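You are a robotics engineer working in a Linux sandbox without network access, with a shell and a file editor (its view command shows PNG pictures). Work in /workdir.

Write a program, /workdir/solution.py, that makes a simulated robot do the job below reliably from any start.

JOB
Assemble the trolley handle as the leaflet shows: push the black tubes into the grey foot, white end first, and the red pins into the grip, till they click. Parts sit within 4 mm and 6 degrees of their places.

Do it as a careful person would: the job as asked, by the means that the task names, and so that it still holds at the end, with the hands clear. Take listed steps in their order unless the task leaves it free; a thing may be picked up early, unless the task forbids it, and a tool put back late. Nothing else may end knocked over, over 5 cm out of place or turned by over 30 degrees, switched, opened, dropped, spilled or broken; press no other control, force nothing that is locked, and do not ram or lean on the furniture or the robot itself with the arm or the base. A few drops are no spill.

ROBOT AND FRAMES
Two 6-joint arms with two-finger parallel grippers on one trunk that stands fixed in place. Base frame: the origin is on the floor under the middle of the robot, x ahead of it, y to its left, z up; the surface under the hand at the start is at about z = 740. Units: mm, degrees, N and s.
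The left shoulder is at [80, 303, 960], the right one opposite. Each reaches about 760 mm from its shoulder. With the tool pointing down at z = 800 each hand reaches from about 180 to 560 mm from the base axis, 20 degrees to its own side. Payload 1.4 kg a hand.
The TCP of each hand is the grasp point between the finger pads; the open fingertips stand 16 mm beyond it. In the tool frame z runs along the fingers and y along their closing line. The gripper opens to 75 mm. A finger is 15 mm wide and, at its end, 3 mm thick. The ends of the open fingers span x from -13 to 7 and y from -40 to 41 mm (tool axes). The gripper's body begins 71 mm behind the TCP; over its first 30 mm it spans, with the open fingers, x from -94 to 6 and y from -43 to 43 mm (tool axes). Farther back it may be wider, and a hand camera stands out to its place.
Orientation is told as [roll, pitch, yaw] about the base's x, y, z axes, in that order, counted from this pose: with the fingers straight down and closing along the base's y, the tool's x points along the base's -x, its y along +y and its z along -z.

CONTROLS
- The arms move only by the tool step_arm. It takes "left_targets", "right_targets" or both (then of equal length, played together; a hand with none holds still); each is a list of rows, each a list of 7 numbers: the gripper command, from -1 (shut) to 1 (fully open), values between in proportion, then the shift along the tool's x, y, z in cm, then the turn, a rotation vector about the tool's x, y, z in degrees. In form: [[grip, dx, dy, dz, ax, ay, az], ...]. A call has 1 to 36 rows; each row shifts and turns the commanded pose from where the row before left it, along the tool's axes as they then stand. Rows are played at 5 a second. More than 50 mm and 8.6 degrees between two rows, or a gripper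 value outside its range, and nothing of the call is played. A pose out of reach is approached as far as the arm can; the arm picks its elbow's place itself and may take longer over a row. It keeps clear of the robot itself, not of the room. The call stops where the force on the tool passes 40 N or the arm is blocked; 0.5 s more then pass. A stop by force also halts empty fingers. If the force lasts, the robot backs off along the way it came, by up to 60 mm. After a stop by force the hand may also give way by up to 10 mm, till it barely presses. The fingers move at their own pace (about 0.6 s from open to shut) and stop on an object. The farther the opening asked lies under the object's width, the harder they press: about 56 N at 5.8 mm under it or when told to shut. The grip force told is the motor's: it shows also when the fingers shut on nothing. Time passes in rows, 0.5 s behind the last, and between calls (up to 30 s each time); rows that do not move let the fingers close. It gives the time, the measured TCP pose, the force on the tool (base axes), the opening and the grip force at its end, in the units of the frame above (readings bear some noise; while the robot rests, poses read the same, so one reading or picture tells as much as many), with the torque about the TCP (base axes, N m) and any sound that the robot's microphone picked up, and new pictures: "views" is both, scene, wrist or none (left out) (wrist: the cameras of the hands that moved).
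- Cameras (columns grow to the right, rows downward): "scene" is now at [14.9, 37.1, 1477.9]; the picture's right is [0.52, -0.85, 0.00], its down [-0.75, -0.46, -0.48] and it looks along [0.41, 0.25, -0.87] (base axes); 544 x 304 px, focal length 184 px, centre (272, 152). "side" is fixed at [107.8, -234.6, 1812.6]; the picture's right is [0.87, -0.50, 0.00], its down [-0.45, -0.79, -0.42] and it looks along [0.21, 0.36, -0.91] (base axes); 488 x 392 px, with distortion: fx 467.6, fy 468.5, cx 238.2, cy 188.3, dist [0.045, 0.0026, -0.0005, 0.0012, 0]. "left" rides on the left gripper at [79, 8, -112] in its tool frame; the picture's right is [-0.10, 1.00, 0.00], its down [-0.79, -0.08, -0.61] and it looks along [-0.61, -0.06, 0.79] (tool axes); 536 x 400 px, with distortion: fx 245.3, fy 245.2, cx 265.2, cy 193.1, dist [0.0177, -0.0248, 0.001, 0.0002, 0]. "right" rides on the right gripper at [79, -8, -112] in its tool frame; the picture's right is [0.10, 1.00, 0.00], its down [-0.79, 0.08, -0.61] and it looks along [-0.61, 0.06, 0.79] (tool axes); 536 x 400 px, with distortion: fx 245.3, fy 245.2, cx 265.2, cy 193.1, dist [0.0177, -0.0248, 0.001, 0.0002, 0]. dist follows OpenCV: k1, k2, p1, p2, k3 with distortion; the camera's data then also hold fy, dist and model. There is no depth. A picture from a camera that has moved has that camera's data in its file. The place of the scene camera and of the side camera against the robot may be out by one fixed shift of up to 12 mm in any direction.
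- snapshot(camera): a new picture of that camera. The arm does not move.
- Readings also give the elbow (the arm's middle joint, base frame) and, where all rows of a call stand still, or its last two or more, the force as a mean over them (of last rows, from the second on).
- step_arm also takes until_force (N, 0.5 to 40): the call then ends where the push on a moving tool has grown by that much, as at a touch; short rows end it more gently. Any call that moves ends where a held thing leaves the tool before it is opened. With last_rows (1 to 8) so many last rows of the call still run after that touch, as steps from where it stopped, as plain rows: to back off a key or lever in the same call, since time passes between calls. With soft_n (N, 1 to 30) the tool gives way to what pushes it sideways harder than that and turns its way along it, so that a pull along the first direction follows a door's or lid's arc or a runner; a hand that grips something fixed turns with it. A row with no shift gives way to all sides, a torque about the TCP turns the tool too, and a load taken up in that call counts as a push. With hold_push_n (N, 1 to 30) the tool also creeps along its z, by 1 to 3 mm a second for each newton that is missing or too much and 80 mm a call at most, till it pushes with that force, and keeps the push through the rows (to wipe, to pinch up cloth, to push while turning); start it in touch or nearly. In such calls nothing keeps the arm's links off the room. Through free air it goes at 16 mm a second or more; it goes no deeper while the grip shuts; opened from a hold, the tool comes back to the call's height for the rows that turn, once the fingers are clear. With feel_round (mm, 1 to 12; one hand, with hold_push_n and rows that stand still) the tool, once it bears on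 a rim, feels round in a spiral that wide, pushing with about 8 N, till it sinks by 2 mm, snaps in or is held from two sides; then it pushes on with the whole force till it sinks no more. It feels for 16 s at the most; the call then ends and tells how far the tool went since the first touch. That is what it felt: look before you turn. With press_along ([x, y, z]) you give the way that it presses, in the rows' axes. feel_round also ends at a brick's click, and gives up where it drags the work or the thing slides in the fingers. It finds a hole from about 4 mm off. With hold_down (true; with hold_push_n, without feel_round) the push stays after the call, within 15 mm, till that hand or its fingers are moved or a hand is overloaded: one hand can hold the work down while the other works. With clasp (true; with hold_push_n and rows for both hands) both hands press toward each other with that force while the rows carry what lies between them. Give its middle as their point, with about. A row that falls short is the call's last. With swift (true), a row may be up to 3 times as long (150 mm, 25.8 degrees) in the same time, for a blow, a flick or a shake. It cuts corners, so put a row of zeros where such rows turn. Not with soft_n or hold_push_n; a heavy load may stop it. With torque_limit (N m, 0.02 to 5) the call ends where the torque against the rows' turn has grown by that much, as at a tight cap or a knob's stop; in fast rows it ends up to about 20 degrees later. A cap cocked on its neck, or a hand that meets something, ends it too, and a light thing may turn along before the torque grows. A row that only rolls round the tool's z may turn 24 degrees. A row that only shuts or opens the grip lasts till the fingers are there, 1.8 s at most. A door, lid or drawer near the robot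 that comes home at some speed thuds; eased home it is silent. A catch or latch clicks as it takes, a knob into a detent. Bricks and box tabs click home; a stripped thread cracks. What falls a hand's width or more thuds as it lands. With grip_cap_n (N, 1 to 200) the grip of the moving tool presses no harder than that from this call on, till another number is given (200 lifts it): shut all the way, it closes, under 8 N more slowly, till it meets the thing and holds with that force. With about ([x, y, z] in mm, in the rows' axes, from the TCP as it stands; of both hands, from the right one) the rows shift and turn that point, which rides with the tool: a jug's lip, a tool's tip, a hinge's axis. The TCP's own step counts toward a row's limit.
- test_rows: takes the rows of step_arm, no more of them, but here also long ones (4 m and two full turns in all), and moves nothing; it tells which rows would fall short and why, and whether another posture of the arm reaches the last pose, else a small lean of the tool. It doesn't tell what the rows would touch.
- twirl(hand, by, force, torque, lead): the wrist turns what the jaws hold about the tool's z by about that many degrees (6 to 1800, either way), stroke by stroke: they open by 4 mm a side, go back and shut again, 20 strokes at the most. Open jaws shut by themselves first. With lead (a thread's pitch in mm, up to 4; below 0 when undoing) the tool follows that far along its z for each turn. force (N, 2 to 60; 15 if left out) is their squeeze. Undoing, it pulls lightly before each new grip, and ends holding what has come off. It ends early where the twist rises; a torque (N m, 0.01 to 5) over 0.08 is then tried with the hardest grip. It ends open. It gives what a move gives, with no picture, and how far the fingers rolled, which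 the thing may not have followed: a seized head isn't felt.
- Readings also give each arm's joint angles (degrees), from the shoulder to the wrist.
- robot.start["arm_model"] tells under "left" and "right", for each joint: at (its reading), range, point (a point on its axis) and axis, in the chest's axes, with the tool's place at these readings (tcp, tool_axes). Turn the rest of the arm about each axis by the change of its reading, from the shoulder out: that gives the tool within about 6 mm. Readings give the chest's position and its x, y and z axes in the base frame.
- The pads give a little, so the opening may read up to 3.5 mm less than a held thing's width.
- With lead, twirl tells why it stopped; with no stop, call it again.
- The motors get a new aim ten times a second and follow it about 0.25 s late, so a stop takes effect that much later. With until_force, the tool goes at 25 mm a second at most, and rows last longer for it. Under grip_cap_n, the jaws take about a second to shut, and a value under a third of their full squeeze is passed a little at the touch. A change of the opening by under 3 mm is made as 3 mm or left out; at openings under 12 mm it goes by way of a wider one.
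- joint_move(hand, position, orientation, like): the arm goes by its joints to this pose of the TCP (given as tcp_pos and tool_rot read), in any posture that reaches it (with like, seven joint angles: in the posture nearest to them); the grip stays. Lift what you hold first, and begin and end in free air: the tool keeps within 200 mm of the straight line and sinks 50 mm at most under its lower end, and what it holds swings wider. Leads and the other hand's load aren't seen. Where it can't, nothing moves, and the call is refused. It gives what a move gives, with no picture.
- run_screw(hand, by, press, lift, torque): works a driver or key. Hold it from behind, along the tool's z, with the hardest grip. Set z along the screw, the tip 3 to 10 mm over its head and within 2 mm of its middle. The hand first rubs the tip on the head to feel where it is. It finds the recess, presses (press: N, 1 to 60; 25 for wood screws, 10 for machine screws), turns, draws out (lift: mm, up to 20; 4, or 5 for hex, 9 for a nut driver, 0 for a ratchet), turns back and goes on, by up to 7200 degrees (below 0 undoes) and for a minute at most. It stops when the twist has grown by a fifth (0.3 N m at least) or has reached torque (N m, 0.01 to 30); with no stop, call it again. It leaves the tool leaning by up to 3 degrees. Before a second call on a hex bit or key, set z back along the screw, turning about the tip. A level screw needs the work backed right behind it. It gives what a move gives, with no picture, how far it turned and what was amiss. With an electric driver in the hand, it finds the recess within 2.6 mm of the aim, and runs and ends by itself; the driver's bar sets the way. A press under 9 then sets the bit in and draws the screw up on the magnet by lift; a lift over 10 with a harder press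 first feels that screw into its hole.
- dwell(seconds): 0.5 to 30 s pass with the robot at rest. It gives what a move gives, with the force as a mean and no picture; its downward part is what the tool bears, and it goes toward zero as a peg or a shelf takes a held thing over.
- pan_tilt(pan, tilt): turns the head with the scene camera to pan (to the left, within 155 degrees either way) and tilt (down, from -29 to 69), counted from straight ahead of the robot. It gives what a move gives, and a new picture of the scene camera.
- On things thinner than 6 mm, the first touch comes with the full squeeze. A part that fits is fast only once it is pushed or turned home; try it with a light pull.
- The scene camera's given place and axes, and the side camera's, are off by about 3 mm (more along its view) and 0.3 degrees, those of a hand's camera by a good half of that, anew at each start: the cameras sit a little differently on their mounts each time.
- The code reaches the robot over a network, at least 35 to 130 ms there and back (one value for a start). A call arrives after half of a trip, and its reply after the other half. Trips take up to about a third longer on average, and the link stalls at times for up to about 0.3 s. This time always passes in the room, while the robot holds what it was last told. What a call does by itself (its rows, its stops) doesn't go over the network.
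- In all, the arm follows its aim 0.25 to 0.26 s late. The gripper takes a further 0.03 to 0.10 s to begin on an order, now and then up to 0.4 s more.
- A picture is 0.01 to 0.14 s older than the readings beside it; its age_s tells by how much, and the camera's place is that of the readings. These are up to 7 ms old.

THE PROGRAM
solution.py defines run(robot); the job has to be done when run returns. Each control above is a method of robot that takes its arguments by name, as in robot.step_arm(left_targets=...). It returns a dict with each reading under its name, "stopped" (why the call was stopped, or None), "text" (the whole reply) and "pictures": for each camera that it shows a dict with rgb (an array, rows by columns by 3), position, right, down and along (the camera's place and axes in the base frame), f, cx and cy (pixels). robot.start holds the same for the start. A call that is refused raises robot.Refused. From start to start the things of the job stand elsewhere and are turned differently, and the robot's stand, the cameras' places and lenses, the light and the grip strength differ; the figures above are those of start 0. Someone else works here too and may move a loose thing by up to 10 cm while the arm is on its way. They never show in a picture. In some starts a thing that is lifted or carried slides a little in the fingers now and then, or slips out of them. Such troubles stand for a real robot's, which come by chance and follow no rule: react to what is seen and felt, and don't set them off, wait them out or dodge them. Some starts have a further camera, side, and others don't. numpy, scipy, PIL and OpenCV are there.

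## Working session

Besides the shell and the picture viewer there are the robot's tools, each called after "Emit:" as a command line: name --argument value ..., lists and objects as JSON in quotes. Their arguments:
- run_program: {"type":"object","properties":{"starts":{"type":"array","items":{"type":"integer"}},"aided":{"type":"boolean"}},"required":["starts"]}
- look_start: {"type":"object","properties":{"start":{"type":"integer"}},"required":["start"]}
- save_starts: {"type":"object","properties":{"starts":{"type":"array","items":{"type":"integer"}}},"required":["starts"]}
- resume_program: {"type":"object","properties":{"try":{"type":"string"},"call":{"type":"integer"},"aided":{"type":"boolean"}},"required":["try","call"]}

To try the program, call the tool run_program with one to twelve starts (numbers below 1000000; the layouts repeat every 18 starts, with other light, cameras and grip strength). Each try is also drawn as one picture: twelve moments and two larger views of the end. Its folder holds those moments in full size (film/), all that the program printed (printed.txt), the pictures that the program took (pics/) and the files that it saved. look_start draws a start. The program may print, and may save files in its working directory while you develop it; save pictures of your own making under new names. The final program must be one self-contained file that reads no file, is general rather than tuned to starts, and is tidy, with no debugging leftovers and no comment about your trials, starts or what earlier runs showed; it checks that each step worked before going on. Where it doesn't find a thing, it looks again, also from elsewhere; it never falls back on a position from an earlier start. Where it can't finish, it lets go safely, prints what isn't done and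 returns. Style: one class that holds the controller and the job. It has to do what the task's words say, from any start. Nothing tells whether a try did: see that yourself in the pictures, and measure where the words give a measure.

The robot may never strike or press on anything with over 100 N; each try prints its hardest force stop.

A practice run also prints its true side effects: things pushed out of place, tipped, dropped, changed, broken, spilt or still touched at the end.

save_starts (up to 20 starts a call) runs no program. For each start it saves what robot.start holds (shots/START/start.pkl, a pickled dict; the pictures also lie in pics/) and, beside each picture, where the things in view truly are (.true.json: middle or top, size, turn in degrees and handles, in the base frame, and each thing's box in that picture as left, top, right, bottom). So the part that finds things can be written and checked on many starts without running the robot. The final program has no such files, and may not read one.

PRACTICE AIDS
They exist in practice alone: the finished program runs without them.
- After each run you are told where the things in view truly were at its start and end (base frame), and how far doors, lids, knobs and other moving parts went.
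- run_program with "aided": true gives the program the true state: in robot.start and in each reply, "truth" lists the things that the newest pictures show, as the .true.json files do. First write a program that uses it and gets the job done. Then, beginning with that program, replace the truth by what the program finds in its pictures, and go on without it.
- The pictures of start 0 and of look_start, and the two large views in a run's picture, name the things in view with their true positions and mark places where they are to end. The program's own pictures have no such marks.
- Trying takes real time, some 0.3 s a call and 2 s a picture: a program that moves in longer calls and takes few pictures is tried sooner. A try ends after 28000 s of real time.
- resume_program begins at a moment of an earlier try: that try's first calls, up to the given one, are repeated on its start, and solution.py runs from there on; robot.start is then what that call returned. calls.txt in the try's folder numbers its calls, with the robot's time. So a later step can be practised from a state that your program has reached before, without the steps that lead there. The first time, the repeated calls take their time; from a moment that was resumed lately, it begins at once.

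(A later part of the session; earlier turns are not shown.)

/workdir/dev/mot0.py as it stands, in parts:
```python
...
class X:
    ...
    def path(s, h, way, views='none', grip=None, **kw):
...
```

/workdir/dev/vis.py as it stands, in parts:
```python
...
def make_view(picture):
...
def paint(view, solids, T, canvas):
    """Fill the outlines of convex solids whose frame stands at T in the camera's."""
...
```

View /workdir/tmp/a.png

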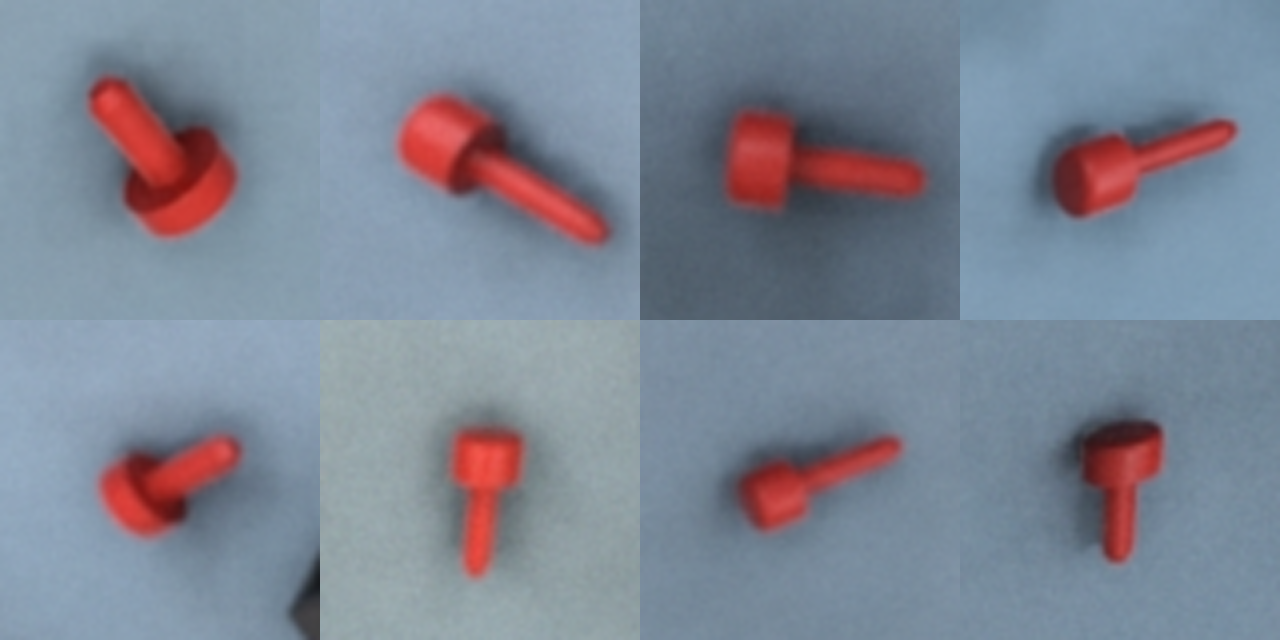

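```bash
cd /workdir; mkdir -p src; cat > src/a_geo.py <<'E'
"""Two-handed assembly of the trolley handle.

Lengths are in mm, angles in degrees, forces in N. Poses are 4 x 4 transforms; a twist is a shift and a rotation vector.
"""
from types import SimpleNamespace as NS

import cv2
import numpy as np
from scipy.spatial import ConvexHull
from scipy.spatial.transform import Rotation

TABLE = 740.0
HANDS = ('left', 'right')
SIDE = {'left': 1.0, 'right': -1.0}
OTHER = {'left': 'right', 'right': 'left'}
DOWN = np.diag([-1.0, 1.0, -1.0, 1.0])


# ---------------------------------------------------------------- geometry

def shift(x=0.0, y=0.0, z=0.0):
    T = np.eye(4)
    T[:3, 3] = x, y, z
    return T


def turn(axis, degrees):
    c, s = np.cos(np.radians(degrees)), np.sin(np.radians(degrees))
    i, j = {'x': (1, 2), 'y': (2, 0), 'z': (0, 1)}[axis]
    T = np.eye(4)
    T[i, i] = T[j, j] = c
    T[i, j], T[j, i] = -s, s
    return T


def inv(T):
    out = np.eye(4)
    out[:3, :3] = T[:3, :3].T
    out[:3, 3] = -T[:3, :3].T @ T[:3, 3]
    return out


def apply(T, points):
    return np.asarray(points, float) @ T[:3, :3].T + T[:3, 3]


def from_twist(v):
    T = shift(*v[:3])
    T[:3, :3] = cv2.Rodrigues(np.radians(np.asarray(v[3:], float)))[0]
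    return T


def to_twist(T):
    return np.r_[T[:3, 3], np.degrees(Rotation.from_matrix(T[:3, :3]).as_rotvec())]


def adjoint(T):
    """Carries a twist of the frame at T over to the frame that T is given in."""
    A = np.zeros((6, 6))
    A[:3, :3] = A[3:, 3:] = T[:3, :3]
    A[:3, 3:] = np.radians(np.cross(T[:3, 3], T[:3, :3].T).T)
    return A


def flat(x, y, z, yaw):
    return shift(x, y, z) @ turn('z', yaw)


def yaw_of(T):
    return np.degrees(np.arctan2(-T[0, 1], T[1, 1]))


def wrap(angle, period=360.0):
    return (angle + period / 2) % period - period / 2


def pointing(x, y, z, yaw=0.0, tilt=0.0):
    """A tool pose with the fingers down, turned by yaw and then tipped forward by tilt."""
    return flat(x, y, z, yaw) @ turn('y', -tilt) @ DOWN


# ---------------------------------------------------------------- arms

JOINT_LOW = np.array([-100.0, -60.0, 6.0, -83.0, 8.0, -112.0])
JOINT_HIGH = np.array([100.0, 112.0, 169.0, 83.0, 172.0, 112.0])
JOINT_SPRING = np.radians([80.0, 80.0, 80.0, 10.0, 10.0, 10.0])
LINK_MASSES = ((1, (0, 0, 130), 1.3), (2, (-55, 0, 120), 1.0), (3, (0, 0, 40), 0.45), (4, (0, 0, 0), 0.35), (5, (0, 0, 70), 0.7))


def arm_base(hand):
    return shift(60, 300 * SIDE[hand], 959.65)


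def joint_frames(hand, q):
    """Frames behind each of the six joints, then that of the TCP."""
    s = SIDE[hand]
    steps = (arm_base(hand) @ turn('z', -s * q[0]), shift(20.1, 0, 0) @ turn('y', q[1]),
             shift(0, 0, 264) @ turn('y', q[2]), shift(-60, 0, 244.9) @ turn('y', q[3]),
             shift(0, 0, 73.6) @ turn('x', -s * (q[4] - 90)), turn('z', -s * q[5]), shift(44.05, 0, 166.5))
    frames = [steps[0]]
    for step in steps[1:]:
        frames.append(frames[-1] @ step)
    return frames


def forward(hand, q):
    return joint_frames(hand, q)[-1]


def jacobian(hand, frames):
    """Base-frame shift of the TCP and turn of the tool for one radian of each joint."""
    s = SIDE[hand]
    axes = np.array([f[:3, k] * g for f, k, g in zip(frames, (2, 1, 1, 1, 0, 2), (-s, 1, 1, 1, -s, -s))])
    levers = frames[-1][:3, 3] - np.array([f[:3, 3] for f in frames[:6]])
    return np.vstack([np.cross(axes, levers).T, axes.T])


def joint_torques(hand, frames, point, force):
    """What a force at a point puts on each joint, in N m."""
    return jacobian(hand, frames).T @ np.r_[force, np.cross(point - frames[-1][:3, 3], force)] / 1000


def own_weight(hand, frames):
    return sum(joint_torques(hand, frames, apply(frames[k], middle), (0, 0, -9.81 * mass)) * (np.arange(6) <= k)
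               for k, middle, mass in LINK_MASSES)


def inverse(hand, T):
    """Joint angles for a TCP pose, and the degrees left to the nearest limit (negative: out of reach)."""
    s = SIDE[hand]
    w = T[:3, 3] - T[:3, :3] @ (44.05, 0, 166.5) - (60, 300 * s, 959.65)
    swing = np.degrees(np.arctan2(w[1], w[0]))
    R = turn('z', -swing)[:3, :3] @ T[:3, :3]
    pitch = np.arctan2(R[0, 2], R[2, 2]) % (2 * np.pi)
    lean = -np.arcsin(np.clip(R[1, 2], -1, 1))
    roll = np.arctan2(R[1, 0], R[1, 1])
    r = np.hypot(w[0], w[1]) - 20.1 - 73.6 * np.sin(pitch)
    z = w[2] - 73.6 * np.cos(pitch)
    fore, crook = np.hypot(60, 244.9), np.arctan2(60, 244.9)
    c = (r * r + z * z - 264 ** 2 - fore ** 2) / (2 * 264 * fore)
    bend = np.arccos(np.clip(c, -1, 1))
    upper = np.arctan2(r, z) - np.arctan2(fore * np.sin(bend), 264 + fore * np.cos(bend))
    q = np.degrees([0, upper, bend + crook, pitch - upper - bend - crook, np.pi / 2 - s * lean, -s * roll])
    q[0] = -s * swing
    spare = min((q - JOINT_LOW).min(), (JOINT_HIGH - q).min(), np.degrees(bend) - 12 - 100 * max(c - 1, 0))
    return q, spare


def read_pose(reply, hand):
    T = shift(*reply[hand + '_tcp_pos'])
    T[:3, :3] = Rotation.from_euler('xyz', reply[hand + '_tool_rot'], degrees=True).as_matrix()
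    return T @ DOWN
E
cat > src/b_shapes.py <<'E'


# ---------------------------------------------------------------- shapes
# A part's frame has its origin in the part's middle, x across the handle, y toward the foot's closed back and z up.
# A pin's y runs from its head to its tip.

SOCKET = 65.0


def block(xs, ys, zs):
    return np.array([(x, y, z) for x in xs for y in ys for z in zs], float)


def sleeve(x, outer, bore):
    """Four walls round a rectangular bore along y; outer and bore list (y, half width, half height)."""
    rings = list(outer) + list(bore)
    walls = [[(x + s * a, y, e * b) for y, a, b in rings for s in (-1, 1)] for e in (-1, 1)]
    walls += [[(x + e * a, y, s * b) for y, a, b in rings for s in (-1, 1)] for e in (-1, 1)]
    return [np.array(w, float) for w in walls]


def turned(*rings):
    """A round solid along y; rings list (y, radius)."""
    a = np.arange(24) * np.pi / 12
    return np.vstack([np.c_[r * np.cos(a), np.full(24, y), r * np.sin(a)] for y, r in rings])


def rounded(half, y0, y1, height, r):
    ways = [(np.cos(a) * np.cos(e), np.sin(a) * np.cos(e), np.sin(e)) for a in np.radians([0, 30, 60, 90]) for e in np.radians([0, 30, 60])]
    corner = np.array(ways + [(0, 0, 1)]) * r + (half - r, (y1 - y0) / 2 - r, height - r)
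    return np.vstack([corner * signs for signs in block((-1, 1), (-1, 1), (-1, 1))]) + (0, (y0 + y1) / 2, 0)


def web(y0, y1, height):
    half, wall = SOCKET - 16.8, 2.0
    solids = [block((-half, half), ys, zs) for ys, zs in
              (((y0, y0 + wall), (-height, height)), ((y1 - wall, y1), (-height, height)), ((y0 + wall, y1 - wall), (-1, 1)))]
    return solids + [block((x - wall / 2, x + wall / 2), (y0 + wall, y1 - wall), (-height, height)) for x in (-24, 0, 24)]


def hole_rim(x, y, z, radius):
    a = np.arange(17) * np.pi / 8
    points = np.c_[x + radius * np.cos(a), y + radius * np.sin(a), np.full(17, z)]
    return [(p, q, (0, 0, 1)) for p, q in zip(points, points[1:])]


def faces_of(solids):
    """The planes that bound some convex solids, and where each solid's planes begin in that list."""
    planes = [np.unique(np.round(ConvexHull(s).equations, 6), axis=0) for s in solids]
    return NS(planes=np.vstack(planes).astype(np.float32), starts=np.cumsum([0] + [len(p) for p in planes[:-1]]), solids=solids)


def distance_to(body, points):
    """Roughly how far each point lies outside the nearest solid (negative: inside)."""
    d = np.asarray(points, np.float32) @ body.planes[:, :3].T + body.planes[:, 3]
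    return np.maximum.reduceat(d, body.starts, 1).min(1)


def ray_hits(body, eye, points, reach, grow=0.0):
    """Whether the line from the eye toward each point meets a solid within `reach` times the way to the point."""
    normals = body.planes[:, :3]
    gap = (grow - normals @ eye - body.planes[:, 3]).astype(np.float32)
    rate = (points - eye).astype(np.float32) @ normals.T
    t = gap / np.where(np.abs(rate) < 1e-6, 1e-6, rate)
    enter = np.maximum.reduceat(np.where(rate <= -1e-6, t, 0), body.starts, 1)
    leave = np.minimum.reduceat(np.where(rate <= -1e-6, np.inf, t), body.starts, 1)
    return ((enter < leave) & (enter < np.reshape(reach, (-1, 1)))).any(1)


def make_shape(solids, marks=(), boxes=(), rest=0.0, colour='dark', pitch=2.5):
    """Points along every true edge of a union of convex solids, with the faces that meet there.

    marks are lines drawn on faces, boxes the footprint as (x0, x1, y0, y1), rest the height of the middle over the table.
    """
    edges = [(np.array(a, float), np.array(b, float), n, n, 1) for a, b, n in marks]
    for points in solids:
        hull = ConvexHull(points)
        for i, near in enumerate(hull.neighbors):
            for j in near[near > i]:
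                n, m = hull.equations[i, :3], hull.equations[j, :3]
                if n @ m < 0.9995:
                    a, b = np.intersect1d(hull.simplices[i], hull.simplices[j])
                    edges.append((points[a], points[b], n, m, 0))
    rows = []
    for a, b, n, m, drawn in edges:
        length = np.linalg.norm(b - a)
        count = int(np.ceil(length / pitch))
        rows += [np.r_[a + (b - a) * (i + 0.5) / count, (b - a) / length, n, m, length / count, drawn] for i in range(count)]
    rows = np.array(rows)
    body = faces_of(solids)
    point, along, n, drawn = rows[:, :3], rows[:, 3:6], rows[:, 6:9], rows[:, 13] > 0
    around = (np.arange(24) + 0.5) * np.pi / 12
    filled = sum(distance_to(body, point + 0.2 * (np.cos(a) * n + np.sin(a) * np.cross(along, n))) < 0 for a in around)
    smooth = ((n * rows[:, 9:12]).sum(1) > 0.8) & ~drawn
    keep = drawn | (filled < 21) & ((filled != 12) | smooth)
    bulk = [block(b[:2], b[2:], (-rest, rest)) for b in boxes] if boxes and colour != 'red' else solids
    return NS(point=point[keep], along=along[keep], faces=rows[keep, 6:12].reshape(-1, 2, 3), length=rows[keep, 12], drawn=drawn[keep],
              smooth=smooth[keep], hollow=(filled > 12)[keep] & ~drawn[keep], body=body, bulk=faces_of(bulk),
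              boxes=boxes, rest=rest, colour=colour)


def part_shapes():
    foot = [rounded(88, 9.5, 20, 13, 2.3)] + web(-14.3, 9.5, 12)
    bezel = web(-15, 10.5, 11)
    arc = np.radians(np.arange(0, 91, 15))
    corners = [(s * (65.4 + 15 * np.cos(a)), -24 - 15 * np.sin(a), z) for s in (-1, 1) for a in arc for z in (-13, 13)]
    grip = [np.vstack([corners, block((-80.4, 80.4), [-9.2], (-13, 13))])]
    for x in (-SOCKET, SOCKET):
        foot += sleeve(x, [(-20, 16.8, 13), (9.5, 16.8, 13)], [(-20, 15.3, 11.4), (-17, 13.3, 9.3), (9.5, 13.3, 9.3)])
        bezel += sleeve(x, [(-5.6, 16.8, 13), (15, 16.8, 13)], [(15, 15.3, 11.4), (12, 13.3, 9.3), (-5.6, 13.3, 9.3)])
        bezel += sleeve(x, [(-5.6, 18.8, 13), (-15, 18.8, 13)], [(-15, 12.8, 8.8), (-12, 10.8, 6.85), (-5.6, 10.8, 6.85)])
        grip += sleeve(x, [(-9.2, 15.4, 13), (39, 15.4, 13)], [(39, 12.8, 8.8), (36, 10.8, 6.85), (-9.2, 10.8, 6.85)])
    outer = sleeve(0, [(-115, 13, 9), (105, 13, 9)], [(-115, 11.5, 7.5), (105, 11.5, 7.5)])
    outer.append(np.vstack([block((-13, 13), (105, 111), (-9, 9)), block((-11.5, 11.5), [115], (-7.5, 7.5))]))
    seam = [((-13, 105, 9), (13, 105, 9), (0, 0, 1))] + [((13 * s, 105, -9), (13 * s, 105, 9), (s, 0, 0)) for s in (-1, 1)]
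    inner = sleeve(0, [(-135, 10.5, 6.5), (135, 10.5, 6.5)], [(-135, 9.3, 5.3), (135, 9.3, 5.3)])
    pin = [turned((-15.5, 7.5), (-6, 7.5)), turned((-6, 3), (12.5, 3), (15.5, 1.7))]
    return dict(
        foot=make_shape(foot, (), [(-88, 88, 9.5, 20), (-81.8, 81.8, -14.3, 9.5), (-81.8, -48.2, -20, -14.3), (48.2, 81.8, -20, -14.3)], 13),
        bezel=make_shape(bezel, (), [(-83, 83, -15, 10.5), (-81.8, -48.2, 10.5, 15), (48.2, 81.8, 10.5, 15)], 13),
        grip=make_shape(grip, hole_rim(-SOCKET, 24.5, 13, 3.6) + hole_rim(SOCKET, 24.5, 13, 3.6),
                        [(-79, 79, -39, -9.2), (-80.4, -49.6, -25, 39), (49.6, 80.4, -25, 39)], 13),
        outer=make_shape(outer, seam, [(-13, 13, -115, 115)], 9),
        inner=make_shape(inner, hole_rim(0, -120.5, 6.5, 3.6) + hole_rim(0, 120.5, 6.5, 3.6), [(-10.5, 10.5, -135, 135)], 6.5, 'silver'),
        pin=make_shape(pin, (), [(-7.5, 7.5, -15.5, -6), (-3, 3, -6, 15)], 7.5, 'red', 1.2),
        block=make_shape([block((-48, 48), (-22, 22), (-10, 10))], (), [(-48, 48, -22, 22)], 10, 'wood'))


def finger_solids(width):
    solids = []
    for s in (-1, 1):
        cuts = [block((6, far), (s * width / 2, s * (width / 2 + thick)), [z])
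                for z, far, thick in ((16, -6, 3), (-9, -24, 9), (-48, -60, 25), (-56, -92, 26), (-69, -92, 26))]
        solids += [np.vstack(cuts[0:2]), np.vstack(cuts[1:3]), np.vstack(cuts[2:5])]
    return solids


def hand_solids(width):
    """Fingers, body and motor of a hand in the tool's frame."""
    return finger_solids(width) + [block((-94, 5), (-46, 46), (-101, -62)), block((-75, -13), (-31, 31), (-205, -101))]


def arm_solids(hand, q):
    """Upper arm, forearm, wrist and hand camera in the base frame."""
    frames = joint_frames(hand, q)
    links = ((1, block((-42, 42), (-45, 45), (-40, 305))), (2, block((-98, 40), (-48, 48), (-40, 70))),
             (2, block((-95, -25), (-38, 38), (0, 280))), (3, block((-36, 36), (-42, 42), (-36, 108))),
             (6, block((62, 96), (-22, 22), (-140, -100))), (6, block((-15, 80), (-16, 16), (-150, -122))))
    return [apply(frames[k], solid) for k, solid in links]


BASE_PLATE = block((-300, 160), (-375, 375), (895, 922))
E
python3 - <<'E'
import pickle,glob,numpy as np,cv2,time
exec(open('/workdir/src/a_geo.py').read()+open('/workdir/src/b_shapes.py').read())
t=time.time();S=part_shapes();print(time.time()-t,{k:(len(s.point),len(s.body.planes)) for k,s in S.items()})
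import sys; sys.path.insert(0,'/workdir/dev'); import lib
ims=[]
for s in (0,16):
    L=pickle.load(open(glob.glob(f'/workdir/runs/00[89]_start{s}/log.pkl')[0],'rb')); l=[l for l in L if l['tag']=='scene'][0]
    v=lib.make_view(l['pictures']['scene']); m=v.covered
    for h in HANDS:
        T=read_pose(l,h); lib.paint(v,hand_solids(75),inv(v.pose)@T,m); lib.paint(v,arm_solids(h,inverse(h,T)[0]),inv(v.pose),m)
    lib.paint(v,[BASE_PLATE],inv(v.pose),m)
    im=cv2.resize(v.rgb[...,::-1].astype(np.uint8),None,fx=2,fy=2); cv2.drawContours(im,cv2.findContours(cv2.resize(m,None,fx=2,fy=2),cv2.RETR_LIST,cv2.CHAIN_APPROX_NONE)[0],-1,(0,255,255),1); ims.append(im)
cv2.imwrite('/workdir/tmp/a.png',np.vstack(ims))
E
```

```text
0.38290858268737793 {'foot': (2932, 230), 'bezel': (1884, 196), 'grip': (1432, 98), 'outer': (1627, 34), 'inner': (1872, 24), 'pin': (816, 76), 'block': (260, 6)}
```

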